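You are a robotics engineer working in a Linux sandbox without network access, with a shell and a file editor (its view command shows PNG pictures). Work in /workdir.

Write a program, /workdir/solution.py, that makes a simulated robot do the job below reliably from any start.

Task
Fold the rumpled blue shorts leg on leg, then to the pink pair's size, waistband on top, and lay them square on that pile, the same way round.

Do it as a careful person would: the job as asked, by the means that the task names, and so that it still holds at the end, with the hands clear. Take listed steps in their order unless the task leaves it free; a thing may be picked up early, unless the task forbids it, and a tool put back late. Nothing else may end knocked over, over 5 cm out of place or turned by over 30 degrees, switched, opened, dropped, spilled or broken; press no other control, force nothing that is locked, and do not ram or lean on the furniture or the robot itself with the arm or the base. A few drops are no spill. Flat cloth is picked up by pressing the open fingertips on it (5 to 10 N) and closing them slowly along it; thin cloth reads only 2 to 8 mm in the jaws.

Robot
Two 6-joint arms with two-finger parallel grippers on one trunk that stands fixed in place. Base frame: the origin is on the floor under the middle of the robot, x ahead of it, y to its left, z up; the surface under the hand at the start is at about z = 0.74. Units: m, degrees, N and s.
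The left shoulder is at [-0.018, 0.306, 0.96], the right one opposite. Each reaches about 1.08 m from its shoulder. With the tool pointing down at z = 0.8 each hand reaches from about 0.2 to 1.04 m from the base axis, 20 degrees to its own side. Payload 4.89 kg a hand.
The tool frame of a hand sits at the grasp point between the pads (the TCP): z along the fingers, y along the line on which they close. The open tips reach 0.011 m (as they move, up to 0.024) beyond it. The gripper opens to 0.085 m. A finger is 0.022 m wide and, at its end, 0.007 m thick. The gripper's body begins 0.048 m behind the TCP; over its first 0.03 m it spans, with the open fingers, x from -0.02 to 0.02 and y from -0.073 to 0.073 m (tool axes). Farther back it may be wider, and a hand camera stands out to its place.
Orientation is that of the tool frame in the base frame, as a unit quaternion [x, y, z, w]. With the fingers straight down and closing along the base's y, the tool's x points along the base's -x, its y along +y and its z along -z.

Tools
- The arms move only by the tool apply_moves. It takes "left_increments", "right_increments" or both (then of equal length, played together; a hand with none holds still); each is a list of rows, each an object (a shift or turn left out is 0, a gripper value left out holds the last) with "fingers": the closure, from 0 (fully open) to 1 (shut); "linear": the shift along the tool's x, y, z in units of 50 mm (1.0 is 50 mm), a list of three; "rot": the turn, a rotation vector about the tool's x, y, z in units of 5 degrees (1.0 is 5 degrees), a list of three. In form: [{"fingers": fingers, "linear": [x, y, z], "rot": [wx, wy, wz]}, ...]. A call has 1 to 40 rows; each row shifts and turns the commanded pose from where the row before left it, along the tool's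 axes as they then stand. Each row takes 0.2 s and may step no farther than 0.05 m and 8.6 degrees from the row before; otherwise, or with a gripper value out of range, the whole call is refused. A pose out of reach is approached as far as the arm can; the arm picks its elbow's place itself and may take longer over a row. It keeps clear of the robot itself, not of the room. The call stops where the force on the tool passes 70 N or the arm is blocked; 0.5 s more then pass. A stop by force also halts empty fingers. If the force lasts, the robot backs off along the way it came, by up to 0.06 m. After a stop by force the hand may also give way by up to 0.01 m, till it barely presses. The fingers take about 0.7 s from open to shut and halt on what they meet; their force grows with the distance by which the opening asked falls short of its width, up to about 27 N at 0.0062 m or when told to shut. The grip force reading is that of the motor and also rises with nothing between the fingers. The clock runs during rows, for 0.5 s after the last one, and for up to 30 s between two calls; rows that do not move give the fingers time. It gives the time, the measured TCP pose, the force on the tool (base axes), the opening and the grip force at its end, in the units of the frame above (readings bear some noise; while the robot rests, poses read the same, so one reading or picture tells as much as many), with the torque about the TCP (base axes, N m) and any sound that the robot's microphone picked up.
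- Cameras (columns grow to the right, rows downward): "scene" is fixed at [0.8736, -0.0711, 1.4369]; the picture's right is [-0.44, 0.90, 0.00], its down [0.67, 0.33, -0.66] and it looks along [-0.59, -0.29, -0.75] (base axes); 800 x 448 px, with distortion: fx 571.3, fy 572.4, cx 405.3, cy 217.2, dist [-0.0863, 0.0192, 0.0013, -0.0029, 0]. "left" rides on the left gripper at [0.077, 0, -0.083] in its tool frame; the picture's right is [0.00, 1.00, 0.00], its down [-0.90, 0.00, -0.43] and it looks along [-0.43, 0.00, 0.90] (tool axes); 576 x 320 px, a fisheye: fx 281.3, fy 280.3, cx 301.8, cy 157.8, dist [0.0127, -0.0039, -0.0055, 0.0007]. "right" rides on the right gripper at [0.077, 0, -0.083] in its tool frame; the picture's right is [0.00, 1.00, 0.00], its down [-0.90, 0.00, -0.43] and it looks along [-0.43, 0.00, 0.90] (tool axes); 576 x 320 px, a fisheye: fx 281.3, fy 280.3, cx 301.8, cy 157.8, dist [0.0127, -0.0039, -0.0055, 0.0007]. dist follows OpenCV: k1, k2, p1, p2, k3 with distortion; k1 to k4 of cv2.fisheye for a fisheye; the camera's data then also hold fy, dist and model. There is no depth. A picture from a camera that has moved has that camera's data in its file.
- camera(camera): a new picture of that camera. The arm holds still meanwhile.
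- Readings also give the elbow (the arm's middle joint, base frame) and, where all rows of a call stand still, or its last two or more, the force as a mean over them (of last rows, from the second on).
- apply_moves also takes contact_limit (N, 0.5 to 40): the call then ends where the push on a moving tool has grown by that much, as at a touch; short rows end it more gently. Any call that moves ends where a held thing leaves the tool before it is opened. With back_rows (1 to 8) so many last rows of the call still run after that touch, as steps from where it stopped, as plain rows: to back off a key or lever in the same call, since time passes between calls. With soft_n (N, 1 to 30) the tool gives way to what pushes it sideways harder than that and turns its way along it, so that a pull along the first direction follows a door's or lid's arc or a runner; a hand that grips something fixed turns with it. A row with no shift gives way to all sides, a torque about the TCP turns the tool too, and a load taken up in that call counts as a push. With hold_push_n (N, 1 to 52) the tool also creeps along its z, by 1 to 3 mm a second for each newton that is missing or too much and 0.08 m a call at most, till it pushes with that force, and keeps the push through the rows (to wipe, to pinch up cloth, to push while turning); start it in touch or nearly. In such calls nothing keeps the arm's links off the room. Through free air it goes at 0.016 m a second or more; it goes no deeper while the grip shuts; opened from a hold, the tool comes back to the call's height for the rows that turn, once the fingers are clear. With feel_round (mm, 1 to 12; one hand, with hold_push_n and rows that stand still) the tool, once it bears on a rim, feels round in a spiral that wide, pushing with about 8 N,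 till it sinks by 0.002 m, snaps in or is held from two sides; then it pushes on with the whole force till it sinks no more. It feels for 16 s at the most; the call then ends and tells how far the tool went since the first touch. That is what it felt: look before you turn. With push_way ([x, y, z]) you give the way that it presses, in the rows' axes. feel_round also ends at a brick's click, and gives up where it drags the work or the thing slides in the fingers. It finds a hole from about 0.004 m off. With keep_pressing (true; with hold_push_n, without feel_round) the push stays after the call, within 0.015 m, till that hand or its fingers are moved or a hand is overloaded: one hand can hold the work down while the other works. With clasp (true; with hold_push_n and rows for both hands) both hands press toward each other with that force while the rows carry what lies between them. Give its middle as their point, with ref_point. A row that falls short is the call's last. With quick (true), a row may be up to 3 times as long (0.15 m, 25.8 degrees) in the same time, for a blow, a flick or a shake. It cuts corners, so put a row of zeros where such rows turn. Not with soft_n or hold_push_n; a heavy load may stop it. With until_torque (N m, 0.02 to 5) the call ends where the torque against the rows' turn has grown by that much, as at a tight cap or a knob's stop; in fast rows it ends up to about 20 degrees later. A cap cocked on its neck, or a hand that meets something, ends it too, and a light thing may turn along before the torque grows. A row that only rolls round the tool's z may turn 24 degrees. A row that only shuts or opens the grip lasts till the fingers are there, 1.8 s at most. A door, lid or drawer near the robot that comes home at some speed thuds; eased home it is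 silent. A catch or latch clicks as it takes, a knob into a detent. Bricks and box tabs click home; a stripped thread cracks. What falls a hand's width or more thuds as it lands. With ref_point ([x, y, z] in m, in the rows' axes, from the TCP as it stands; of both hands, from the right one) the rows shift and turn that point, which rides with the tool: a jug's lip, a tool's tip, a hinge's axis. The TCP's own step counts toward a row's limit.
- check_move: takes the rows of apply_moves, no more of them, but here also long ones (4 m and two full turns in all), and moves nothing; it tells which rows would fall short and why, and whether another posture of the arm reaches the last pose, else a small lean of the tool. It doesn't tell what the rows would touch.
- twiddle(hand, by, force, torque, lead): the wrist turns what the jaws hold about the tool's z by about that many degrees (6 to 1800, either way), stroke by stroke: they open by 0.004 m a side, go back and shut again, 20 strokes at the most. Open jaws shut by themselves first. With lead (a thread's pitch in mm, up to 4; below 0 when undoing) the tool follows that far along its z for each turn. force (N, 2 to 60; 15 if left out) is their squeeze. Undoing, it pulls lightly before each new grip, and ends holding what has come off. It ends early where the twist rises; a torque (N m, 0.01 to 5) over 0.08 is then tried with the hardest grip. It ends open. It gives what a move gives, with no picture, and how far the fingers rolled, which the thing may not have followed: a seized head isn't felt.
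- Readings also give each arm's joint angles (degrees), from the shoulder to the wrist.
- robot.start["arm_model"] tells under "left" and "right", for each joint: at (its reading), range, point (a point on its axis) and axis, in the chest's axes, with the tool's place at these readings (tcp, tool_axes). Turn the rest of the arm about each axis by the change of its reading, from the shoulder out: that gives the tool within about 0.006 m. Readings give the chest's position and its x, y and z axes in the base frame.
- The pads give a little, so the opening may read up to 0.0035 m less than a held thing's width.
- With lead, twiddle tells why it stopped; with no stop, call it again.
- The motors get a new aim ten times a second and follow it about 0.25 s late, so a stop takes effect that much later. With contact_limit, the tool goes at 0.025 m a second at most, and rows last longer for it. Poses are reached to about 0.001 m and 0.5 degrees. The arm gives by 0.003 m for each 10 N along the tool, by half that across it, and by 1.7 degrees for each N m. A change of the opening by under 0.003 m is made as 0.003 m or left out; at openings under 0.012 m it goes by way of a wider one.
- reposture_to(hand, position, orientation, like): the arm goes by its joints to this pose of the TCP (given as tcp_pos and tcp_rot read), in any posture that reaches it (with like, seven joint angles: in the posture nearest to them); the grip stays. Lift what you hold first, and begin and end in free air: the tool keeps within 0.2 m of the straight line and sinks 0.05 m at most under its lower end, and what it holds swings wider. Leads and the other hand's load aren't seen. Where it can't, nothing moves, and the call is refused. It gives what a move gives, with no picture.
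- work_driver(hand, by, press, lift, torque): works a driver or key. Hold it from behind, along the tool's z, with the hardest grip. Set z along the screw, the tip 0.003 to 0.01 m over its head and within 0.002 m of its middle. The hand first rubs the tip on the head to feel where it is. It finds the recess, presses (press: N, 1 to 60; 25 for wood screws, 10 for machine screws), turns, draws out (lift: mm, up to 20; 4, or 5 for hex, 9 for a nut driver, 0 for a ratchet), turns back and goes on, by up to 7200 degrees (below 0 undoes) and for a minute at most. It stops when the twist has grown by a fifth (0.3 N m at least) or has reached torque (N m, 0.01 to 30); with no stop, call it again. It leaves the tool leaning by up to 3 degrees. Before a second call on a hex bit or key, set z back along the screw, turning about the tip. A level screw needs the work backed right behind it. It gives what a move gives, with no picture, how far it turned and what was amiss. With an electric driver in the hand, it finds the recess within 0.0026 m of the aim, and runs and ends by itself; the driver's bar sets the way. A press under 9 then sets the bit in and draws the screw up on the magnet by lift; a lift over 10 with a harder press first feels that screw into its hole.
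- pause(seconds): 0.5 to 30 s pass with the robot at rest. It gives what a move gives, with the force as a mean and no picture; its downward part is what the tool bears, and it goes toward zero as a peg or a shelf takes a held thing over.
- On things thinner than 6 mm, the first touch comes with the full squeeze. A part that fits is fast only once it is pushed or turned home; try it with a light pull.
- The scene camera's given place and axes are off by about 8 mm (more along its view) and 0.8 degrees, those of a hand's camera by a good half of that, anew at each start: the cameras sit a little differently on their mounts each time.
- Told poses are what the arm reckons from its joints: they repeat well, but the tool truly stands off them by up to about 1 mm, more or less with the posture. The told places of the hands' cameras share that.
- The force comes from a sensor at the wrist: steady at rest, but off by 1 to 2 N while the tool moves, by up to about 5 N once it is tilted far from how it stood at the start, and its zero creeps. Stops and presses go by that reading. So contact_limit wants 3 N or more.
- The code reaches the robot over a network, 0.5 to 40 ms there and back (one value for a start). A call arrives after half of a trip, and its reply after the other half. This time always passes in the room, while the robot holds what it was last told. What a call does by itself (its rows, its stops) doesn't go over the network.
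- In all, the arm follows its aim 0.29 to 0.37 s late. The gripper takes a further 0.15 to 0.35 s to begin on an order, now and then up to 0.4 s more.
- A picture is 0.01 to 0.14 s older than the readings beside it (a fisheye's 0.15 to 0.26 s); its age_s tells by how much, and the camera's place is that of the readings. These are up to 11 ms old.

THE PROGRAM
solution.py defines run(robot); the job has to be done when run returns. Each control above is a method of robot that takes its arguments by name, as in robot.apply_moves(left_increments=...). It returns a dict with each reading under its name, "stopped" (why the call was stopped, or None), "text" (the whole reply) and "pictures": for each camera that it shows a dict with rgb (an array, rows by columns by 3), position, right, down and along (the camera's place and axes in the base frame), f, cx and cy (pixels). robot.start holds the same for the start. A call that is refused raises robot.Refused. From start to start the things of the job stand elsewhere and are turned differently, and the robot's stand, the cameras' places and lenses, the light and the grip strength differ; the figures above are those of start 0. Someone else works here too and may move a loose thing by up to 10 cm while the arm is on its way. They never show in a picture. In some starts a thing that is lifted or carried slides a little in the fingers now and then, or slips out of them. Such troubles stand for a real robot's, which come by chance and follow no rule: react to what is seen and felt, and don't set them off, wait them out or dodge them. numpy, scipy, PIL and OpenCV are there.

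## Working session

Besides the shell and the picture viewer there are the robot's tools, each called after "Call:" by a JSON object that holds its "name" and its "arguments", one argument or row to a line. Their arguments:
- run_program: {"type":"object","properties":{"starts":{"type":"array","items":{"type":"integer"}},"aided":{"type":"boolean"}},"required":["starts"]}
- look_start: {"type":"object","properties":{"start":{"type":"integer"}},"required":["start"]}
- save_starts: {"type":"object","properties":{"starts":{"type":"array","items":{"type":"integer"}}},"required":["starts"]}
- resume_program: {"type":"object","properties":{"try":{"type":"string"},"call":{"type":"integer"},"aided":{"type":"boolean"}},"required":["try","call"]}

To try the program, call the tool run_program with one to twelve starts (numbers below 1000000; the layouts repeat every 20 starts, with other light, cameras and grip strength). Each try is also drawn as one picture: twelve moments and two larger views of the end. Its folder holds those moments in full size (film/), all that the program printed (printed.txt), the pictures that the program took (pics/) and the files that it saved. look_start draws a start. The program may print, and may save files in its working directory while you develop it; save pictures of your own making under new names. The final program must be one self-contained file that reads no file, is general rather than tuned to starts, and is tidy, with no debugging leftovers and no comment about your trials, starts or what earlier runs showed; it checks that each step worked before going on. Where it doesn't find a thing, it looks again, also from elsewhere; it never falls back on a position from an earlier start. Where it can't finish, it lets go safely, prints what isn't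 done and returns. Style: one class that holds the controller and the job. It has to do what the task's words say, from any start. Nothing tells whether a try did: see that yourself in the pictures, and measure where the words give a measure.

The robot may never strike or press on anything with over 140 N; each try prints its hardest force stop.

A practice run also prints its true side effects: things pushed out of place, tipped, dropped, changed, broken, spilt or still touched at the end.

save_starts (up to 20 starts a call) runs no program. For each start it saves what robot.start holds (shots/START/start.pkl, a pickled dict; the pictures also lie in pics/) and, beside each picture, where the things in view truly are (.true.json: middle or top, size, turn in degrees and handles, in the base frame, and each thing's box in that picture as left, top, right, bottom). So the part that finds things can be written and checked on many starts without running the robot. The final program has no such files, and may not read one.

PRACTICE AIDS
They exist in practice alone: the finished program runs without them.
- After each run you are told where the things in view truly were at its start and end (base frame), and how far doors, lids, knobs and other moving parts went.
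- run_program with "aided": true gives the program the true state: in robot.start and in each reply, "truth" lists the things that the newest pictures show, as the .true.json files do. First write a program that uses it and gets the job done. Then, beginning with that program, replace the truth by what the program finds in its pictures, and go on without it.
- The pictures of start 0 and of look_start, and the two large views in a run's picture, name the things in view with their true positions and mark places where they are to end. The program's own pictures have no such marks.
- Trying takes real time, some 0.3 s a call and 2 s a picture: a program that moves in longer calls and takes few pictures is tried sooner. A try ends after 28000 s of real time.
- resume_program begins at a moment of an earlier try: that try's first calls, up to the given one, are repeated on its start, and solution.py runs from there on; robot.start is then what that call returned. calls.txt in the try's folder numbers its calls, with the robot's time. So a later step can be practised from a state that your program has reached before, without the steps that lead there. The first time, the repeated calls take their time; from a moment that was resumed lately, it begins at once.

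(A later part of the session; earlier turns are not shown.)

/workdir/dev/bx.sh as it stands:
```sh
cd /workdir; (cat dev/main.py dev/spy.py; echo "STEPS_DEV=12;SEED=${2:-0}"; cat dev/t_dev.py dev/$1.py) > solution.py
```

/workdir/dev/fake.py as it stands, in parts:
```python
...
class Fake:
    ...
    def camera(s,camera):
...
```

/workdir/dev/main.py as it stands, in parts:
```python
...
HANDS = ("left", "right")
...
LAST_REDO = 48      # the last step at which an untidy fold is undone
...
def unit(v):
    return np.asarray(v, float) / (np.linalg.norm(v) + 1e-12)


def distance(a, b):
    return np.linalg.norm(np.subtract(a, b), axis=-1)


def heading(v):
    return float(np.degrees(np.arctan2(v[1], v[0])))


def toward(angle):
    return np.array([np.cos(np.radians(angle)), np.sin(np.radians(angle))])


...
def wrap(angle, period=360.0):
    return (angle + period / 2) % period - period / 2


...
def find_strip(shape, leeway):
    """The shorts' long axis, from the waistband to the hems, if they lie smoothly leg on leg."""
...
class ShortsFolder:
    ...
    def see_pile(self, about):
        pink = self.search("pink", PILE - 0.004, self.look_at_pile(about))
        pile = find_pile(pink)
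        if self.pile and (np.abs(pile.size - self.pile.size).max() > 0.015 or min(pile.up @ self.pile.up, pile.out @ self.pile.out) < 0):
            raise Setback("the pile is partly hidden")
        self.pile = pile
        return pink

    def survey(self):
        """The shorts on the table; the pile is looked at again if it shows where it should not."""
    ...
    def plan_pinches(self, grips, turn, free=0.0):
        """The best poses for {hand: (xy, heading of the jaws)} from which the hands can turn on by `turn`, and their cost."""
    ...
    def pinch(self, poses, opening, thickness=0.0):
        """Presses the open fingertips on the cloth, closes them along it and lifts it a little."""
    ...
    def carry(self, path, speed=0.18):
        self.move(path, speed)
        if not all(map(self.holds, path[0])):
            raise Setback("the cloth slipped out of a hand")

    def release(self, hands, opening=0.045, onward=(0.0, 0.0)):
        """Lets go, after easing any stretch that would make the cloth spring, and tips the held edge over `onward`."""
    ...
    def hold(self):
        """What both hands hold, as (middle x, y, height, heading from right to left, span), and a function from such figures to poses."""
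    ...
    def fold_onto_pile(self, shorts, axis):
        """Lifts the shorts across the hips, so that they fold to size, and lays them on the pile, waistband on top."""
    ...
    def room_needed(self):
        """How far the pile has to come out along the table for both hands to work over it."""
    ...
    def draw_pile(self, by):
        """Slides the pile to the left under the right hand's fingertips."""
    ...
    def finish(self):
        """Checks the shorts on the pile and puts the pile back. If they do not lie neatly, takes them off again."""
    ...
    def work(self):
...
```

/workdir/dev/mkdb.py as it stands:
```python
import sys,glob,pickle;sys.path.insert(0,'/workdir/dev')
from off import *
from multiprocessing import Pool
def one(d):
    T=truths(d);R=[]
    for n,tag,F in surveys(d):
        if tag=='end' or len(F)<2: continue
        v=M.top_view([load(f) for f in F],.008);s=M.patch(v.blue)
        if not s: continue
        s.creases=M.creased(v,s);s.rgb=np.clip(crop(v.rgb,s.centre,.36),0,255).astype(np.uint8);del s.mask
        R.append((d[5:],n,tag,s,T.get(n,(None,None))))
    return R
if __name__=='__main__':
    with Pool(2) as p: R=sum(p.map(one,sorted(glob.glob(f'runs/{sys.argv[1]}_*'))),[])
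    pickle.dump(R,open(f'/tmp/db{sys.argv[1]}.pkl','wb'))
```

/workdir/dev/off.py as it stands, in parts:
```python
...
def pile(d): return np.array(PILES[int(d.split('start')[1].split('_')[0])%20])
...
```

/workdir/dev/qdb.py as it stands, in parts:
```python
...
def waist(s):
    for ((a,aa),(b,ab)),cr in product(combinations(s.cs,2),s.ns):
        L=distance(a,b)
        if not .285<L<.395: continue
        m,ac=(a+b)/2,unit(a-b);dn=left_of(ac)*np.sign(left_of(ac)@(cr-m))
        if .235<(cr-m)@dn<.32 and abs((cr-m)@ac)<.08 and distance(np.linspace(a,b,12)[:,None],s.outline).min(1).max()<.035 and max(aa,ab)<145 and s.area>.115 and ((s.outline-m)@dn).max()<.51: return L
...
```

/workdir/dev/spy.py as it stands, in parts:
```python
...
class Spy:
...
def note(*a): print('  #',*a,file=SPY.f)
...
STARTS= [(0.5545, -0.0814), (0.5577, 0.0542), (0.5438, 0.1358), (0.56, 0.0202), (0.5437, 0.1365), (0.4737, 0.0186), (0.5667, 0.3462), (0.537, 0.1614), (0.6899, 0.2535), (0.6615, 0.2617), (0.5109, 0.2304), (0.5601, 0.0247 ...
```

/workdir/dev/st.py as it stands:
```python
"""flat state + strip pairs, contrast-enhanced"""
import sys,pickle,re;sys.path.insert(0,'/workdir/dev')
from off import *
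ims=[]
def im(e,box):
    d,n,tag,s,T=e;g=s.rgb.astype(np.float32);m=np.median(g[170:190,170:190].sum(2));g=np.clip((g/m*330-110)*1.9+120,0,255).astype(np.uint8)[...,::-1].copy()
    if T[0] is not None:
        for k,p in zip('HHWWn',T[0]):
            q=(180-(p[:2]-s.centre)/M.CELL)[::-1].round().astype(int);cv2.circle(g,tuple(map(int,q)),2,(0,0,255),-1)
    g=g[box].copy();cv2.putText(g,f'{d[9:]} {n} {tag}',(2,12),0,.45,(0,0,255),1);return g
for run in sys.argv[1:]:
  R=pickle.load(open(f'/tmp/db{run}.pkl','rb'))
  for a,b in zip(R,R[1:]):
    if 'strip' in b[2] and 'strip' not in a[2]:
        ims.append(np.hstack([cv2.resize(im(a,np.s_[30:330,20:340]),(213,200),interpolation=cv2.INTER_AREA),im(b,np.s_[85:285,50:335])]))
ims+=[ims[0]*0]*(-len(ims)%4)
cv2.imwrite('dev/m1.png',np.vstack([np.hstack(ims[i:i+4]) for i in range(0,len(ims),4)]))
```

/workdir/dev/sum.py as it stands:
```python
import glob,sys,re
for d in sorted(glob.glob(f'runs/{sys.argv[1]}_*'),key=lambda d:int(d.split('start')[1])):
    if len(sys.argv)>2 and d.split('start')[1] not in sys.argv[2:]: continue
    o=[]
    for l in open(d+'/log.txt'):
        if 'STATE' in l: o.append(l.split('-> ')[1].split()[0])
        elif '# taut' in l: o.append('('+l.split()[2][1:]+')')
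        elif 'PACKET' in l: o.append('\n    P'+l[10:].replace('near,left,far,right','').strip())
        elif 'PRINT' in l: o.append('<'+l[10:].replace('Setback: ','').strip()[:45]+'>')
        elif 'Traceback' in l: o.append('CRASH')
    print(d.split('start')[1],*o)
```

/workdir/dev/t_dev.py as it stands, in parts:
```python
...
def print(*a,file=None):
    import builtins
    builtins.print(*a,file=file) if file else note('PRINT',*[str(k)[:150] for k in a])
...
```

```bash
cd /workdir && cat dev/x2.py; cat dev/m3s.py | head -30; for r in 037 039 041; do for d in runs/${r}_*; do grep -H -E 'STATE.*-> flat' $d/log.txt | sed 's/runs.//; s/.log.txt.*area/ /' ; done; done | cut -c1-140
```

```text
class Exp(Dev):
    def snap(j,tag):
        ims=[j.robot.camera(camera=c)['pictures'][c]['rgb'] for c in ('scene','left','right')]
        im=np.hstack([cv2.resize(i,(576,320)) for i in ims])[...,::-1].copy()
        cv2.imwrite(f's{SPY.n:03d}_{tag}.png',im)
    def carry(j,path,speed=.18):
        for g in path:
            w=workable(g,j.room);e=max(distance(w[h][:2],g[h][:2]) for h in g)
            if e>.015: note('PULLED %.2f'%e,j.done[-2],[g[h][:3].round(2) for h in g])
        super().carry(path,speed)
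        if j.m3 and speed==.18: j.snap('c')
    m3=0
    def work(j):
        j.get_bearings()
        for i in range(5):
            s=j.survey();w=find_waistband(s)
            if j.done[-1]=='leg on leg' or i==4: break
            try:
                if j.done[-1]=='found': j.open_out(s,[0,1])
                elif not w: break
                elif j.done[-1]=='laid flat' and (lies_flat(s,w,3) or i==3):
                    t=int(RNG.choice([43,50,57]));print('m3',t);j.m3=1;j.fold_legs(w,t,t-25)
                else: SWEEP_SPEED['waist']=RNG.choice([.42,.55]);print('v',SWEEP_SPEED['waist']);j.lay_flat(w)
            except (Setback,j.robot.Refused) as e: print('Setback:',e);j.recover()
def run(robot):
    global JOB,RNG
    RNG=np.random.default_rng(int(robot.start['pictures']['scene']['rgb'].sum())+SEED)
    robot=Spy(robot);JOB=Exp(robot)
    try: JOB.work()
    except Exception: note(_tb.format_exc())
    note('DONE',JOB.done,'t',robot.t)
import glob,sys,re,numpy as np,ast
def T(l):
    m=re.match(r'    T (\[\[.*?\]\]) (\[.*?\])',l)
    return np.array(ast.literal_eval(m[1])+[ast.literal_eval(m[2])]) if m else None
for n in sys.argv[1:]:
  for d in sorted(glob.glob(f'runs/{n}_*')):
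    t=None;buf=[];prev=None;pl='';v=''
    for l in open(d+'/log.txt'):
        if l.startswith('    T'): t=T(l) if T(l) is not None else t
        elif 'PRINT m3' in l: v=l.split('m3')[1].strip()
        elif 'STATE' in l:
            if 'STATE leg on leg' in l and len(buf)>3 and buf[0].count('|')==2:
                ws=[re.findall(r' w([\d.]+)',b) for b in buf];ws=[w for w in ws if len(w)==2 and float(w[0])<20]
                if ws:
                    p=prev;mid=(p[2]+p[3])/2
                    print(d[5:].replace('_start','.'),v,l.split('-> ')[1].split()[0],'c',l.split('creases')[1].split()[0],'w',*ws[0],'->',*ws[-1],'| n off %.0f z %.0f'%(1000*(p[4,0]-mid[0]),1000*(p[4,2]-.74)),'| HH %.0f WW %.0f nW %.0f %.0f nH %.0f'%tuple(1000*np.linalg.norm((t[a]-t[b])[:2]) for a,b in((0,1),(2,3),(4,2),(4,3),(4,0))))
            prev=t;buf=[];pl=l
        elif l.startswith('[') and 'camera' not in l: buf.append(l)
037_start60  0.216 creases 10 [123, 147, 125, 112, 99, 148, 91] [0.353 0.275 0.007] BACK
037_start60  0.209 creases 24 [93, 90, 112, 114, 123, 118] [0.349 0.274 0.009] BACK
037_start61  0.221 creases 26 [116, 94, 103, 118, 91, 102] [0.346 0.27  0.008] BACK
037_start62  0.221 creases 9 [120, 111, 94, 112, 91, 98] [0.361 0.276 0.009] FRONT
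037_start63  0.219 creases 5 [95, 108, 87, 117, 89, 83] [0.364 0.28  0.013] FRONT
037_start65  0.210 creases 6 [101, 105, 95, 110, 98, 105] [0.352 0.262 0.005] FRONT
037_start65  0.212 creases 1 [129, 112, 118, 100, 121, 100] [0.352 0.275 0.007] FRONT
037_start65  0.207 creases 11 [114, 122, 105, 109, 128, 118] [0.343 0.264 0.006] BACK
037_start66  0.224 creases 6 [102, 105, 95, 108, 97, 110] [0.36  0.277 0.007] FRONT
037_start67  0.218 creases 19 [104, 95, 95, 119, 148, 133, 90] [0.37  0.271 0.008] FRONT
037_start69  0.209 creases 23 [115, 141, 105, 108, 131, 105] [0.356 0.267 0.015] BACK
037_start71  0.215 creases 19 [108, 149, 108, 95, 111, 105, 91] [0.36  0.267 0.009] FRONT
037_start71  0.212 creases 13 [97, 90, 113, 114, 134, 123] [0.356 0.27  0.008] BACK
037_start72  0.222 creases 3 [95, 89, 89, 110, 95, 92] [0.358 0.279 0.01 ] FRONT
039_start125  0.221 creases 9 [100, 91, 115, 84, 149, 99, 124] [0.363 0.271 0.012] BACK
039_start198  0.209 creases 17 [107, 126, 146, 113, 101, 112, 96] [0.352 0.273 0.014] FRONT
039_start80  0.219 creases 23 [97, 95, 140, 85, 104, 83] [0.36  0.283 0.01 ] BACK
041_start100  0.221 creases 10 [110, 98, 114, 109, 108, 105] [0.364 0.272 0.006] BACK
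041_start102  0.222 creases 7 [137, 99, 85, 104, 93, 93] [0.362 0.272 0.011] FRONT
041_start103  0.220 creases 17 [107, 97, 80, 106, 90, 101] [0.362 0.271 0.008] FRONT
041_start105  0.222 creases 10 [101, 103, 109, 95, 99, 120] [0.368 0.271 0.008] BACK
041_start106  0.222 creases 23 [101, 110, 91, 105, 108, 93] [0.368 0.268 0.011] FRONT
041_start110  0.225 creases 4 [122, 105, 84, 101, 91, 95] [0.354 0.284 0.008] FRONT
041_start113  0.219 creases 4 [105, 111, 94, 109, 95, 104] [0.362 0.274 0.008] FRONT
041_start114  0.217 creases 16 [98, 105, 106, 106, 139, 115] [0.348 0.275 0.008] BACK
041_start116  0.213 creases 14 [95, 99, 95, 106, 89, 96] [0.357 0.266 0.011] FRONT
041_start116  0.211 creases 5 [109, 118, 107, 110, 103, 114] [0.356 0.265 0.008] BACK
041_start118  0.219 creases 17 [103, 108, 85, 110, 93, 97] [0.359 0.268 0.012] FRONT
041_start119  0.222 creases 2 [105, 108, 90, 100, 98, 105] [0.358 0.276 0.004] FRONT
```

```bash
cd /workdir && cat > dev/x6.py <<'EOF'
MOST_STEPS=7;LAST_REDO=0
class Exp(Dev):
    def plan_pair(j,grips,free):
        if j.done[-2:]==['found','opened'] and free==30:
            for l,r in permutations(grips):
                t=wrap(90-heading(l[0]-r[0]))
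                if -130<t<-100: print('swap');return j.plan_pinches(dict(left=l,right=r),t,free)[0]
        return super().plan_pair(grips,free)
    def shake_out(j,g): j.steps=99
    def fold_legs(self, shorts, waist):
        down = unit(waist.crotch - waist.middle)
        grips = {"left": (waist.crotch - (0.016 + 0.006 * self.misses) * down, heading(down) + 90),
                 "right": (waist.middle + (0.03 if VAR=='Q' else 0.038) * down, heading(down) + 90)}
        angle, tilt, depth = (68, 22, .43) if VAR=='P' else (68, 30, 0.46)
        self.pinch(self.plan_pinches(grips, angle - heading(down))[0], 0.048)
        start, poses0 = self.hold()
        def poses(*a):
            p=poses0(*a)
            if VAR=='R': p['right'][4:]=-28*toward(a[3])
            return p
        span, way = start[4], toward(angle - 90)
        reach, drop = span * toward(tilt)
        aside = np.clip(self.room_needed() - 0.11, 0.0, 0.042)
        end = [min(self.room.back - 0.125, 0.96), self.middle[1] - 0.19 + aside] + reach / 2 * toward(angle)
        top = np.array([*end - way * (depth + 0.09), depth + 0.035 - drop / 2, angle, span])
        lift = ((0, 0.25, 0), (0, 0.55, 0.1), (0.1, 0.95, 0.3), (0.5, 1, 0.65), (1, 1, 1))
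        self.carry([poses(*start + (top - start) * [t, t, rise, turn, 1], tilt) for t, rise, turn in lift])
        cv2.imwrite(f's{SPY.n:03d}.png',self.robot.camera(camera='scene')['pictures']['scene']['rgb'][...,::-1]);note('HANG')
        brush = [poses(*top + [*way * ahead, -sink, 0, 0], tilt) for ahead, sink in ((0.0, 0.025), (0.15, 0.095))]
        low = poses(*end - way * drop, 0.01 + drop / 2, angle, span, tilt)
        self.carry([*brush, low, {**low, "right": (low["right"] + [*way * drop, -drop, 0, 0, 0])*[1,1,1,1,0,0]}], 0.16)
        self.release(HANDS, 0.03, (0.03, 0.0))
        self.done[-1] = "leg on leg"
    def fold_to_size(self, shorts, leeway):
        axis = find_strip(shorts, 2.5)
        if axis is None: self.steps=99;return
        if not self.drawn:
            self.see_pile(self.pile.centre)
            shift = self.room_needed()
            if shift:
                self.draw_pile(shift)
                return
        self.fold_onto_pile(shorts, axis)
def run(robot):
    global JOB,VAR
    k=int(np.argmin(distance(STARTS,robot.start['left_tcp_pos'][:2])))
    VAR='P' if k in (1,16,0,9) else 'Q' if k in (4,17,5,12) else 'R'
    robot=Spy(robot);JOB=Exp(robot);print('var',VAR)
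    try:
        JOB.work()
        if JOB.done[-1].startswith(('opened','laid','leg')): JOB.survey()
        if JOB.done[-1]=='on the pile': JOB.finish()
    except Exception: note(_tb.format_exc())
    note('DONE',JOB.done,'t',robot.t)
EOF
sh dev/bx.sh x6 && python3 dev/fake.py 6 9 12 | grep -E 'PRINT|Trace|DONE|Error' | cut -c1-200
```

```text
   # PRINT var R
   # PRINT Done: the blue shorts lie neatly folded on the pile.
   # DONE ['sought', 'found', 'opened by the hems', 'laid flat', 'leg on leg', 'on the pile', 'neat'] t 115.60000000000002
   # PRINT var P
   # PRINT Done: the blue shorts lie neatly folded on the pile.
   # DONE ['sought', 'found', 'opened by the hems', 'laid flat', 'leg on leg', 'on the pile', 'neat'] t 114.20000000000002
   # PRINT var Q
   # PRINT Done: the blue shorts lie neatly folded on the pile.
   # DONE ['sought', 'found', 'opened by the hems', 'laid flat', 'leg on leg', 'on the pile', 'neat'] t 114.2
```

Call:
{"name": "run_program", "arguments": {
  "starts": [1,16,0,9,4,17,5,12,14,3,8,13],
  "aided": true
}}

```text
start 1: the program ran to its end; ended at 174 s after 82 calls; force stops 0; side effects: none; picture: runs/042_start1/film.png
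truly, at the start (base frame, m): blue shorts middle [0.495, -0.09, 0.762], its own corners (two of the hem, then the upper outer ends) [[0.492, -0.109, 0.741], [0.53, -0.002, 0.741], [0.416, -0.102, 0.778], [0.584, -0.036, 0.741]], the middle of its top edge [0.53, -0.036, 0.741], 28% lying open; folded pink shorts middle [0.422, -0.566, 0.764], turned -89.0 degrees; folded grey shorts middle [0.404, -0.58, 0.748], turned -91.0 degrees; orange miniature middle [0.533, 0.307, 0.768], turned -95.0 degrees; white miniature middle [0.469, 0.307, 0.768], turned -84.0 degrees; teal miniature middle [0.405, 0.307, 0.768], turned -86.0 degrees; blue miniature middle [0.533, 0.371, 0.768], turned -87.0 degrees; red miniature middle [0.469, 0.371, 0.768], turned -89.0 degrees
truly, at the end (base frame, m): blue shorts middle [0.405, -0.545, 0.783], its own corners (two of the hem, then the upper outer ends) [[0.442, -0.716, 0.773], [0.486, -0.713, 0.783], [0.559, -0.573, 0.776], [0.552, -0.576, 0.8]], the middle of its top edge [0.547, -0.4, 0.792], 31% lying open; folded pink shorts middle [0.422, -0.566, 0.764], turned -89.0 degrees; red miniature middle [0.469, 0.371, 0.768], turned -89.0 degrees; pink miniature middle [0.469, 0.435, 0.768], turned -94.0 degrees; purple miniature middle [0.405, 0.371, 0.768], turned -91.0 degrees; yellow miniature middle [0.405, 0.435, 0.768], turned -96.0 degrees; folded grey shorts middle [0.404, -0.58, 0.748], turned -91.0 degrees; blue miniature middle [0.533, 0.371, 0.768], turned -87.0 degrees; green miniature middle [0.533, 0.435, 0.768], turned -92.0 degrees; white miniature middle [0.469, 0.307, 0.768], turned -84.0 degrees; teal miniature middle [0.405, 0.307, 0.768], turned -86.0 degrees; orange miniature middle [0.533, 0.307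, 0.768], turned -95.0 degrees; ribboned lid middle [0.302, 0.37, 0.769], turned 0.0 degrees

start 16: the program ran to its end; ended at 204 s after 102 calls; force stops 0; side effects: none; picture: runs/042_start16/film.png
truly, at the start (base frame, m): blue shorts middle [0.469, -0.177, 0.762], its own corners (two of the hem, then the upper outer ends) [[0.468, -0.197, 0.741], [0.495, -0.086, 0.741], [0.392, -0.197, 0.778], [0.552, -0.115, 0.741]], the middle of its top edge [0.498, -0.12, 0.741], 28% lying open; folded pink shorts middle [0.422, -0.666, 0.764], turned -89.0 degrees; folded grey shorts middle [0.404, -0.68, 0.748], turned -91.0 degrees; white miniature middle [0.469, 0.207, 0.768], turned -84.0 degrees; orange miniature middle [0.533, 0.207, 0.768], turned -95.0 degrees; teal miniature middle [0.405, 0.207, 0.768], turned -86.0 degrees
truly, at the end (base frame, m): blue shorts middle [0.403, -0.642, 0.783], its own corners (two of the hem, then the upper outer ends) [[0.435, -0.81, 0.782], [0.492, -0.796, 0.783], [0.557, -0.67, 0.777], [0.553, -0.676, 0.799]], the middle of its top edge [0.542, -0.498, 0.793], 31% lying open; folded pink shorts middle [0.422, -0.664, 0.764], turned -90.0 degrees; folded grey shorts middle [0.405, -0.664, 0.748], turned -91.0 degrees; red miniature middle [0.469, 0.271, 0.768], turned -89.0 degrees; pink miniature middle [0.469, 0.335, 0.768], turned -94.0 degrees; purple miniature middle [0.405, 0.271, 0.768], turned -91.0 degrees; yellow miniature middle [0.405, 0.335, 0.768], turned -96.0 degrees; blue miniature middle [0.533, 0.271, 0.768], turned -87.0 degrees; green miniature middle [0.533, 0.335, 0.768], turned -92.0 degrees; white miniature middle [0.469, 0.207, 0.768], turned -84.0 degrees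; teal miniature middle [0.405, 0.207, 0.768], turned -86.0 degrees; ribboned lid middle [0.302, 0.27, 0.769], turned 0.0 degrees; orange miniature middle [0.533, 0.207, 0.768], turned -95.0 degrees

start 0: the program ran to its end; ended at 220 s after 107 calls; force stops 0; side effects: none; picture: runs/042_start0/film.png
truly, at the start (base frame, m): blue shorts middle [0.58, -0.301, 0.762], its own corners (two of the hem, then the upper outer ends) [[0.577, -0.32, 0.741], [0.613, -0.212, 0.741], [0.501, -0.314, 0.778], [0.668, -0.246, 0.741]], the middle of its top edge [0.614, -0.246, 0.741], 28% lying open; white miniature middle [0.569, 0.107, 0.768], turned -84.0 degrees; teal miniature middle [0.505, 0.107, 0.768], turned -86.0 degrees; orange miniature middle [0.633, 0.107, 0.768], turned -95.0 degrees; folded pink shorts middle [0.522, -0.766, 0.764], turned -89.0 degrees; red miniature middle [0.569, 0.171, 0.768], turned -89.0 degrees; purple miniature middle [0.505, 0.171, 0.768], turned -91.0 degrees; folded grey shorts middle [0.504, -0.781, 0.748], turned -91.0 degrees; blue miniature middle [0.633, 0.171, 0.768], turned -87.0 degrees; ribboned lid middle [0.402, 0.17, 0.769], turned 0.0 degrees; pink miniature middle [0.569, 0.235, 0.768], turned -94.0 degrees; yellow miniature middle [0.505, 0.235, 0.768], turned -96.0 degrees; green miniature middle [0.633, 0.235, 0.768], turned -92.0 degrees
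truly, at the end (base frame, m): blue shorts middle [0.499, -0.744, 0.783], its own corners (two of the hem, then the upper outer ends) [[0.551, -0.9, 0.773], [0.572, -0.909, 0.782], [0.659, -0.772, 0.774], [0.631, -0.802, 0.787]], the middle of its top edge [0.636, -0.64, 0.806], 29% lying open; folded pink shorts middle [0.52, -0.764, 0.764], turned -90.0 degrees; folded grey shorts middle [0.503, -0.764, 0.748], turned -92.0 degrees; yellow miniature middle [0.505, 0.235, 0.768], turned -96.0 degrees; ribboned lid middle [0.402, 0.17, 0.769], turned 0.0 degrees; pink miniature middle [0.569, 0.235, 0.768], turned -94.0 degrees; purple miniature middle [0.505, 0.171, 0.768], turned -91.0 degrees; red miniature middle [0.569, 0.171, 0.768], turned -89.0 degrees; green miniature middle [0.633, 0.235, 0.768], turned -92.0 degrees

start 9: the program ran to its end; ended at 250 s after 124 calls; force stops 0; side effects: none; picture: runs/042_start9/film.png
truly, at the start (base frame, m): blue shorts middle [0.622, 0.051, 0.762], its own corners (two of the hem, then the upper outer ends) [[0.622, 0.031, 0.741], [0.645, 0.142, 0.741], [0.546, 0.028, 0.778], [0.703, 0.115, 0.741]], the middle of its top edge [0.649, 0.108, 0.741], 28% lying open; folded pink shorts middle [0.572, -0.416, 0.764], turned -89.0 degrees; orange miniature middle [0.683, 0.457, 0.768], turned -95.0 degrees; folded grey shorts middle [0.554, -0.431, 0.748], turned -91.0 degrees; white miniature middle [0.619, 0.457, 0.768], turned -84.0 degrees; teal miniature middle [0.555, 0.457, 0.768], turned -86.0 degrees; blue miniature middle [0.683, 0.521, 0.768], turned -87.0 degrees; red miniature middle [0.619, 0.521, 0.768], turned -89.0 degrees; purple miniature middle [0.555, 0.521,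 0.768], turned -91.0 degrees; green miniature middle [0.683, 0.585, 0.768], turned -92.0 degrees; ribboned lid middle [0.452, 0.52, 0.769], turned 0.0 degrees; pink miniature middle [0.619, 0.585, 0.768], turned -94.0 degrees; yellow miniature middle [0.555, 0.585, 0.768], turned -96.0 degrees
truly, at the end (base frame, m): blue shorts middle [0.797, 0.091, 0.749], its own corners (two of the hem, then the upper outer ends) [[0.651, 0.339, 0.741], [0.766, 0.299, 0.741], [0.751, -0.132, 0.743], [0.741, -0.109, 0.773]], the middle of its top edge [0.91, -0.134, 0.764], 47% lying open; white miniature middle [0.619, 0.457, 0.768], turned -84.0 degrees; orange miniature middle [0.683, 0.457, 0.768], turned -95.0 degrees; teal miniature middle [0.555, 0.457, 0.768], turned -86.0 degrees

start 4: the program ran to its end; ended at 171 s after 83 calls; force stops 0; side effects: none; picture: runs/042_start4/film.png
truly, at the start (base frame, m): blue shorts middle [0.452, -0.114, 0.762], its own corners (two of the hem, then the upper outer ends) [[0.455, -0.133, 0.741], [0.459, -0.019, 0.741], [0.381, -0.149, 0.778], [0.52, -0.036, 0.741]], the middle of its top edge [0.469, -0.052, 0.741], 28% lying open; orange miniature middle [0.533, 0.307, 0.768], turned -95.0 degrees; white miniature middle [0.469, 0.307, 0.768], turned -84.0 degrees; folded pink shorts middle [0.422, -0.566, 0.764], turned -89.0 degrees; teal miniature middle [0.405, 0.307, 0.768], turned -86.0 degrees; blue miniature middle [0.533, 0.371, 0.768], turned -87.0 degrees; folded grey shorts middle [0.404, -0.581, 0.748], turned -91.0 degrees; red miniature middle [0.469, 0.371, 0.768], turned -89.0 degrees; purple miniature middle [0.405, 0.371, 0.768], turned -91.0 degrees; green miniature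 middle [0.533, 0.435, 0.768], turned -92.0 degrees; pink miniature middle [0.469, 0.435, 0.768], turned -94.0 degrees
truly, at the end (base frame, m): blue shorts middle [0.403, -0.544, 0.783], its own corners (two of the hem, then the upper outer ends) [[0.441, -0.7, 0.78], [0.483, -0.706, 0.783], [0.557, -0.581, 0.778], [0.553, -0.578, 0.801]], the middle of its top edge [0.546, -0.402, 0.788], 30% lying open; folded pink shorts middle [0.422, -0.566, 0.764], turned -89.0 degrees; folded grey shorts middle [0.404, -0.581, 0.748], turned -91.0 degrees; red miniature middle [0.469, 0.371, 0.768], turned -89.0 degrees; pink miniature middle [0.469, 0.435, 0.768], turned -94.0 degrees; purple miniature middle [0.405, 0.371, 0.768], turned -91.0 degrees; yellow miniature middle [0.405, 0.435, 0.768], turned -96.0 degrees; blue miniature middle [0.533, 0.371, 0.768], turned -87.0 degrees; white miniature middle [0.469, 0.307, 0.768], turned -84.0 degrees; green miniature middle [0.533, 0.435, 0.768], turned -92.0 degrees; teal miniature middle [0.405, 0.307, 0.768], turned -86.0 degrees; orange miniature middle [0.533, 0.307, 0.768], turned -95.0 degrees; ribboned lid middle [0.302, 0.37, 0.769], turned 0.0 degrees

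start 17: the program ran to its end; ended at 164 s after 85 calls; force stops 0; side effects: none; picture: runs/042_start17/film.png
truly, at the start (base frame, m): blue shorts middle [0.411, -0.087, 0.762], its own corners (two of the hem, then the upper outer ends) [[0.409, -0.107, 0.741], [0.439, 0.003, 0.741], [0.334, -0.106, 0.778], [0.495, -0.027, 0.741]], the middle of its top edge [0.441, -0.031, 0.741], 28% lying open; folded pink shorts middle [0.422, -0.566, 0.764], turned -89.0 degrees; folded grey shorts middle [0.404, -0.58, 0.748], turned -91.0 degrees; orange miniature middle [0.533, 0.307, 0.768], turned -95.0 degrees; white miniature middle [0.469, 0.307, 0.768], turned -84.0 degrees; teal miniature middle [0.405, 0.307, 0.768], turned -86.0 degrees; blue miniature middle [0.533, 0.371, 0.768], turned -87.0 degrees; red miniature middle [0.469, 0.371, 0.768], turned -89.0 degrees; purple miniature middle [0.405, 0.371, 0.768], turned -91.0 degrees
truly, at the end (base frame, m): blue shorts middle [0.405, -0.54, 0.783], its own corners (two of the hem, then the upper outer ends) [[0.466, -0.69, 0.774], [0.488, -0.682, 0.777], [0.562, -0.56, 0.783], [0.545, -0.585, 0.793]], the middle of its top edge [0.549, -0.432, 0.802], 30% lying open; folded pink shorts middle [0.422, -0.566, 0.764], turned -89.0 degrees; red miniature middle [0.469, 0.371, 0.768], turned -89.0 degrees; pink miniature middle [0.469, 0.435, 0.768], turned -94.0 degrees; purple miniature middle [0.405, 0.371, 0.768], turned -91.0 degrees; folded grey shorts middle [0.404, -0.58, 0.748], turned -91.0 degrees; yellow miniature middle [0.405, 0.435, 0.768], turned -96.0 degrees; blue miniature middle [0.533, 0.371, 0.768], turned -87.0 degrees; green miniature middle [0.533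, 0.435, 0.768], turned -92.0 degrees; white miniature middle [0.469, 0.307, 0.768], turned -84.0 degrees; teal miniature middle [0.405, 0.307, 0.768], turned -86.0 degrees; orange miniature middle [0.533, 0.307, 0.768], turned -95.0 degrees; ribboned lid middle [0.302, 0.37, 0.769], turned 0.0 degrees

start 5: the program ran to its end; ended at 251 s after 122 calls; force stops 0; side effects: none; picture: runs/042_start5/film.png
truly, at the start (base frame, m): blue shorts middle [0.63, -0.298, 0.762], its own corners (two of the hem, then the upper outer ends) [[0.623, -0.317, 0.741], [0.678, -0.217, 0.741], [0.55, -0.298, 0.778], [0.726, -0.259, 0.741]], the middle of its top edge [0.672, -0.25, 0.741], 28% lying open; folded pink shorts middle [0.572, -0.716, 0.764], turned -89.0 degrees; folded grey shorts middle [0.554, -0.731, 0.748], turned -91.0 degrees; teal miniature middle [0.555, 0.157, 0.768], turned -86.0 degrees; ribboned lid middle [0.452, 0.22, 0.769], turned 0.0 degrees; white miniature middle [0.619, 0.157, 0.768], turned -84.0 degrees; purple miniature middle [0.555, 0.221, 0.768], turned -91.0 degrees; red miniature middle [0.619, 0.221, 0.768], turned -89.0 degrees; orange miniature middle [0.683, 0.157, 0.768], turned -95.0 degrees; yellow miniature middle [0.555, 0.285, 0.768], turned -96.0 degrees; blue miniature middle [0.683, 0.221, 0.768], turned -87.0 degrees
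truly, at the end (base frame, m): blue shorts middle [0.771, -0.171, 0.748], its own corners (two of the hem, then the upper outer ends) [[0.606, 0.033, 0.751], [0.654, 0.006, 0.741], [0.766, -0.41, 0.743], [0.758, -0.387, 0.765]], the middle of its top edge [0.92, -0.37, 0.769], 48% lying open; white miniature middle [0.619, 0.157, 0.768], turned -84.0 degrees; orange miniature middle [0.683, 0.157, 0.768], turned -95.0 degrees; teal miniature middle [0.555, 0.157, 0.768], turned -86.0 degrees

start 12: the program ran to its end; ended at 217 s after 102 calls; force stops 0; side effects: none; picture: runs/042_start12/film.png
truly, at the start (base frame, m): blue shorts middle [0.546, 0.003, 0.762], its own corners (two of the hem, then the upper outer ends) [[0.544, -0.017, 0.741], [0.574, 0.093, 0.741], [0.469, -0.016, 0.778], [0.63, 0.063, 0.741]], the middle of its top edge [0.576, 0.059, 0.741], 28% lying open; white miniature middle [0.569, 0.407, 0.768], turned -84.0 degrees; teal miniature middle [0.505, 0.407, 0.768], turned -86.0 degrees; orange miniature middle [0.633, 0.407, 0.768], turned -95.0 degrees; red miniature middle [0.569, 0.471, 0.768], turned -89.0 degrees; purple miniature middle [0.505, 0.471, 0.768], turned -91.0 degrees; blue miniature middle [0.633, 0.471, 0.768], turned -87.0 degrees; folded pink shorts middle [0.522, -0.466, 0.764], turned -89.0 degrees; ribboned lid middle [0.402, 0.47, 0.769], turned 0.0 degrees; folded grey shorts middle [0.504, -0.481, 0.748], turned -91.0 degrees; pink miniature middle [0.569, 0.535, 0.768], turned -94.0 degrees; yellow miniature middle [0.505, 0.535, 0.768], turned -96.0 degrees; green miniature middle [0.633, 0.535, 0.768], turned -92.0 degrees
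truly, at the end (base frame, m): blue shorts middle [0.506, -0.439, 0.783], its own corners (two of the hem, then the upper outer ends) [[0.55, -0.604, 0.777], [0.601, -0.585, 0.783], [0.662, -0.474, 0.788], [0.656, -0.462, 0.806]], the middle of its top edge [0.645, -0.289, 0.782], 31% lying open; folded pink shorts middle [0.522, -0.466, 0.764], turned -89.0 degrees; ribboned lid middle [0.402, 0.47, 0.769], turned 0.0 degrees; folded grey shorts middle [0.504, -0.481, 0.748], turned -91.0 degrees; purple miniature middle [0.505, 0.471, 0.768], turned -91.0 degrees; yellow miniature middle [0.505, 0.535, 0.768], turned -96.0 degrees; teal miniature middle [0.505, 0.407, 0.768], turned -86.0 degrees; red miniature middle [0.569, 0.471, 0.768], turned -89.0 degrees; pink miniature middle [0.569, 0.535, 0.768], turned -94.0 degrees; white miniature middle [0.569, 0.407, 0.768], turned -84.0 degrees; blue miniature middle [0.633, 0.471, 0.768], turned -87.0 degrees; green miniature middle [0.633, 0.535, 0.768], turned -92.0 degrees

start 14: the program ran to its end; ended at 178 s after 84 calls; force stops 0; side effects: none; picture: runs/042_start14/film.png
truly, at the start (base frame, m): blue shorts middle [0.497, -0.175, 0.762], its own corners (two of the hem, then the upper outer ends) [[0.489, -0.192, 0.741], [0.556, -0.1, 0.741], [0.418, -0.164, 0.778], [0.598, -0.148, 0.741]], the middle of its top edge [0.546, -0.133, 0.741], 28% lying open; folded pink shorts middle [0.422, -0.616, 0.764], turned -89.0 degrees; folded grey shorts middle [0.404, -0.631, 0.748], turned -91.0 degrees; orange miniature middle [0.533, 0.257, 0.768], turned -95.0 degrees; white miniature middle [0.469, 0.257, 0.768], turned -84.0 degrees; blue miniature middle [0.533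, 0.321, 0.768], turned -87.0 degrees; teal miniature middle [0.405, 0.257, 0.768], turned -86.0 degrees; red miniature middle [0.469, 0.321, 0.768], turned -89.0 degrees; purple miniature middle [0.405, 0.321, 0.768], turned -91.0 degrees; green miniature middle [0.533, 0.385, 0.768], turned -92.0 degrees; pink miniature middle [0.469, 0.385, 0.768], turned -94.0 degrees
truly, at the end (base frame, m): blue shorts middle [0.407, -0.591, 0.783], its own corners (two of the hem, then the upper outer ends) [[0.442, -0.762, 0.776], [0.483, -0.757, 0.784], [0.56, -0.636, 0.776], [0.551, -0.627, 0.801]], the middle of its top edge [0.55, -0.455, 0.794], 30% lying open; folded pink shorts middle [0.422, -0.616, 0.764], turned -89.0 degrees; folded grey shorts middle [0.404, -0.631, 0.748], turned -91.0 degrees; red miniature middle [0.469, 0.321, 0.768], turned -89.0 degrees; pink miniature middle [0.469, 0.385, 0.768], turned -94.0 degrees; purple miniature middle [0.405, 0.321, 0.768], turned -91.0 degrees; yellow miniature middle [0.405, 0.385, 0.768], turned -96.0 degrees; blue miniature middle [0.533, 0.321, 0.768], turned -87.0 degrees; green miniature middle [0.533, 0.385, 0.768], turned -92.0 degrees; white miniature middle [0.469, 0.257, 0.768], turned -84.0 degrees; teal miniature middle [0.405, 0.257, 0.768], turned -86.0 degrees; ribboned lid middle [0.302, 0.32, 0.769], turned 0.0 degrees; orange miniature middle [0.533, 0.257, 0.768], turned -95.0 degrees

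start 3: the program ran to its end; ended at 205 s after 104 calls; force stops 0; side effects: none; picture: runs/042_start3/film.png
truly, at the start (base frame, m): blue shorts middle [0.509, -0.177, 0.762], its own corners (two of the hem, then the upper outer ends) [[0.503, -0.196, 0.741], [0.553, -0.093, 0.741], [0.429, -0.18, 0.778], [0.603, -0.134, 0.741]], the middle of its top edge [0.549, -0.127, 0.741], 28% lying open; white miniature middle [0.569, 0.207, 0.768], turned -84.0 degrees; teal miniature middle [0.505, 0.207, 0.768], turned -86.0 degrees; folded pink shorts middle [0.522, -0.666, 0.764], turned -89.0 degrees; orange miniature middle [0.633, 0.207, 0.768], turned -95.0 degrees; folded grey shorts middle [0.504, -0.68, 0.748], turned -91.0 degrees; red miniature middle [0.569, 0.271, 0.768], turned -89.0 degrees; purple miniature middle [0.505, 0.271, 0.768], turned -91.0 degrees; blue miniature middle [0.633, 0.271, 0.768], turned -87.0 degrees; ribboned lid middle [0.402, 0.27, 0.769], turned 0.0 degrees; pink miniature middle [0.569, 0.335, 0.768], turned -94.0 degrees; yellow miniature middle [0.505, 0.335, 0.768], turned -96.0 degrees; green miniature middle [0.633, 0.335, 0.768], turned -92.0 degrees
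truly, at the end (base frame, m): blue shorts middle [0.504, -0.645, 0.784], its own corners (two of the hem, then the upper outer ends) [[0.539, -0.801, 0.773], [0.569, -0.798, 0.785], [0.662, -0.688, 0.785], [0.649, -0.674, 0.809]], the middle of its top edge [0.649, -0.499, 0.786], 30% lying open; folded pink shorts middle [0.52, -0.665, 0.764], turned -90.0 degrees; ribboned lid middle [0.402, 0.27, 0.769], turned 0.0 degrees; folded grey shorts middle [0.504, -0.663, 0.748], turned -91.0 degrees; purple miniature middle [0.505, 0.271, 0.768], turned -91.0 degrees; yellow miniature middle [0.505, 0.335, 0.768], turned -96.0 degrees; teal miniature middle [0.505, 0.207, 0.768], turned -86.0 degrees; red miniature middle [0.569, 0.271, 0.768], turned -89.0 degrees; pink miniature middle [0.569, 0.335, 0.768], turned -94.0 degrees; white miniature middle [0.569, 0.207, 0.768], turned -84.0 degrees; blue miniature middle [0.633, 0.271, 0.768], turned -87.0 degrees; green miniature middle [0.633, 0.335, 0.768], turned -92.0 degrees; orange miniature middle [0.633, 0.207, 0.768], turned -95.0 degrees

start 8: the program ran to its end; ended at 252 s after 116 calls; force stops 0; side effects: none; picture: runs/042_start8/film.png
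truly, at the start (base frame, m): blue shorts middle [0.671, -0.003, 0.762], its own corners (two of the hem, then the upper outer ends) [[0.668, -0.022, 0.741], [0.706, 0.085, 0.741], [0.592, -0.015, 0.778], [0.76, 0.051, 0.741]], the middle of its top edge [0.705, 0.051, 0.741], 28% lying open; white miniature middle [0.669, 0.407, 0.768], turned -84.0 degrees; orange miniature middle [0.733, 0.407, 0.768], turned -95.0 degrees; teal miniature middle [0.605, 0.407, 0.768], turned -86.0 degrees; folded pink shorts middle [0.622, -0.466, 0.764], turned -89.0 degrees; red miniature middle [0.669, 0.471, 0.768], turned -89.0 degrees; blue miniature middle [0.733, 0.471, 0.768], turned -87.0 degrees; folded grey shorts middle [0.604, -0.481, 0.748], turned -91.0 degrees; purple miniature middle [0.605, 0.471, 0.768], turned -91.0 degrees; ribboned lid middle [0.502, 0.47, 0.769], turned 0.0 degrees; pink miniature middle [0.669, 0.535, 0.768], turned -94.0 degrees; green miniature middle [0.733, 0.535, 0.768], turned -92.0 degrees; yellow miniature middle [0.605, 0.535, 0.768], turned -96.0 degrees
truly, at the end (base frame, m): blue shorts middle [0.81, 0.052, 0.751], its own corners (two of the hem, then the upper outer ends) [[0.76, 0.247, 0.741], [0.647, 0.244, 0.743], [0.781, -0.15, 0.775], [0.783, -0.164, 0.747]], the middle of its top edge [0.759, -0.103, 0.766], 48% lying open; white miniature middle [0.669, 0.407, 0.768], turned -84.0 degrees; orange miniature middle [0.733, 0.407, 0.768], turned -95.0 degrees; teal miniature middle [0.605, 0.407, 0.768], turned -86.0 degrees

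start 13: the program ran to its end; ended at 264 s after 131 calls; force stops 0; side effects: none; picture: runs/042_start13/film.png
truly, at the start (base frame, m): blue shorts middle [0.526, 0.079, 0.762], its own corners (two of the hem, then the upper outer ends) [[0.52, 0.06, 0.741], [0.573, 0.16, 0.741], [0.446, 0.079, 0.778], [0.622, 0.118, 0.741]], the middle of its top edge [0.568, 0.127, 0.741], 28% lying open; orange miniature middle [0.583, 0.457, 0.768], turned -95.0 degrees; white miniature middle [0.519, 0.457, 0.768], turned -84.0 degrees; blue miniature middle [0.583, 0.521, 0.768], turned -87.0 degrees; teal miniature middle [0.455, 0.457, 0.768], turned -86.0 degrees; folded pink shorts middle [0.472, -0.416, 0.764], turned -89.0 degrees; red miniature middle [0.519, 0.521, 0.768], turned -89.0 degrees; folded grey shorts middle [0.454, -0.431, 0.748], turned -91.0 degrees; purple miniature middle [0.455, 0.521, 0.768], turned -91.0 degrees; green miniature middle [0.583, 0.585, 0.768], turned -92.0 degrees
truly, at the end (base frame, m): blue shorts middle [0.521, 0.032, 0.746], its own corners (two of the hem, then the upper outer ends) [[0.347, 0.302, 0.773], [0.337, -0.189, 0.753], [0.718, -0.168, 0.744], [0.729, 0.192, 0.749]], the middle of its top edge [0.737, 0.017, 0.744], 69% lying open; white miniature middle [0.519, 0.457, 0.768], turned -84.0 degrees; orange miniature middle [0.583, 0.457, 0.768], turned -95.0 degrees; teal miniature middle [0.455, 0.457, 0.768], turned -86.0 degrees
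```

```bash
cd /workdir && python3 dev/sum.py 042; python3 dev/mkdb.py 042; python3 dev/sp2.py 042; python3 dev/st.py 042
```

```text
0 <var P> heap (.321) waist <swap> (.332) flat badstrip badstrip 
    P0.55  [ 4.  0.  0. -2.] size [0.272 0.302] apart 0.0041 creases 23 t 204.8 
    P0.52  [10.  1. -2. -1.] size [0.276 0.304] apart 0.0063 creases 33 t 219.6 <Done: the blue shorts lie neatly folded on th>
1 <var P> heap (.315) waist <swap> (.332) flat strip 
    P0.61  [ 8. 10. -2.  8.] size [0.276 0.322] apart 0.0059 creases 21 t 174.3 <Done: the blue shorts lie neatly folded on th>
3 <var R> heap (.313) waist <swap> (.333) flat strip strip 
    P0.45  [ 0.  8.  8. -2.] size [0.276 0.306] apart 0.0046 creases 17 t 191.9 
    P0.38  [3. 8. 7. 0.] size [0.278 0.308] apart 0.0046 creases 21 t 205.0 <Done: the blue shorts lie neatly folded on th>
4 <var Q> heap (.294) waist <swap> (.334) flat strip 
    P0.47  [ 2.  6. -4. -2.] size [0.266 0.306] apart 0.0043 creases 19 t 171.0 <Done: the blue shorts lie neatly folded on th>
5 <var Q> heap (.304) waist <swap> (.260) waist (.631) waist (.313) waist (.312) flat <Not done: the blue shorts do not lie neatly f> strip
8 <var R> heap (.313) waist <swap> (.485) heap (.592) waist (.328) waist (.322) flat <Not done: the blue shorts do not lie neatly f> badstrip
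9 <var P> heap (.323) waist <swap> (.337) waist (.324) waist (.631) waist (.328) flat <Not done: the blue shorts do not lie neatly f> strip
12 <var Q> heap (.310) waist <swap> (.333) waist (.327) flat strip 
    P0.73  [ 6. 14.  4. -2.] size [0.278 0.316] apart 0.0061 creases 30 t 217.4 <Done: the blue shorts lie neatly folded on th>
13 <var R> heap (.317) waist <swap> (.335) waist (.323) waist (.661) waist (.323) heap (.633) <Not done: the blue shorts do not lie neatly f> waist
14 <var R> heap (.316) waist <swap> (.333) flat strip 
    P0.40  [ 4.  6.  2. -2.] size [0.274 0.306] apart 0.0036 creases 24 t 178.4 <Done: the blue shorts lie neatly folded on th>
16 <var P> heap (.316) waist <swap> (.336) flat badstrip strip 
    P0.87  [ 6. 16.  2.  4.] size [0.274 0.322] apart 0.0063 creases 21 t 191.9 <Not done: the blue shorts do not lie neatly f>
17 <var Q> heap (.315) waist <swap> (.296) flat badstrip 
    P0.53  [ 6.  2.  4. -4.] size [0.278 0.298] apart 0.0032 creases 32 t 164.2 <Done: the blue shorts lie neatly folded on th>
B 042   0  71 bad 0.215 c 28 [7, 3] HH 523 edge 38 [154 194 109] 92 | w 256 n -9 H 282 0.55 [ 4.  0.  0. -2.] [0.272 0.302]
B 042   1  67 str 0.224 c 12 [2, 1] HH 570 edge 102 [170 254 113] 278 | w 271 n -8 H 295 0.61 [ 8. 10. -2.  8.] [0.276 0.322]
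B 042   3  69 str 0.218 c 10 [1, 6] HH 547 edge 34 [173 250 111] 69 | w 274 n -13 H 292 0.45 [ 0.  8.  8. -2.] [0.276 0.306]
B 042   4  67 str 0.224 c 15 [3, 2] HH 565 edge 106 [167 257 113] 66 | w 271 n -5 H 295 0.47 [ 2.  6. -4. -2.] [0.266 0.306]
B 042   5 122 str 0.219 c 17 [9, 5] HH 539 edge 36 [166 242 113] 245 | w 270 n -8 H 295
B 042   9 124 str 0.213 c 12 [7, 8] HH 516 edge 16 [164 233 111] 213 | w 272 n 0 H 287
B 042  12  84 str 0.219 c 26 [2, 1] HH 535 edge 38 [171 245 114] 667 | w 273 n -2 H 294 0.73 [ 6. 14.  4. -2.] [0.278 0.316]
B 042  14  69 str 0.223 c 15 [1, 3] HH 560 edge 102 [170 260 112] 59 | w 265 n -9 H 296 0.40 [ 4.  6.  2. -2.] [0.274 0.306]
B 042  16  68 bad 0.222 c 15 [3, 1] HH 563 edge 106 [174 246 114] 665 | w 275 n -3 H 296 0.87 [ 6. 16.  2.  4.] [0.274 0.322]
B 042  17  69 bad 0.215 c 23 [1, 4] HH 533 edge 102 [146 242 106] 1144 | w 266 n 17 H 284 0.53 [ 6.  2.  4. -4.] [0.278 0.298]
F 042   8 116 bad 0.221 c  6 [8, 5] HH 545 edge 28 [170 274 110] 635 | w 282 n -11 H 300
```

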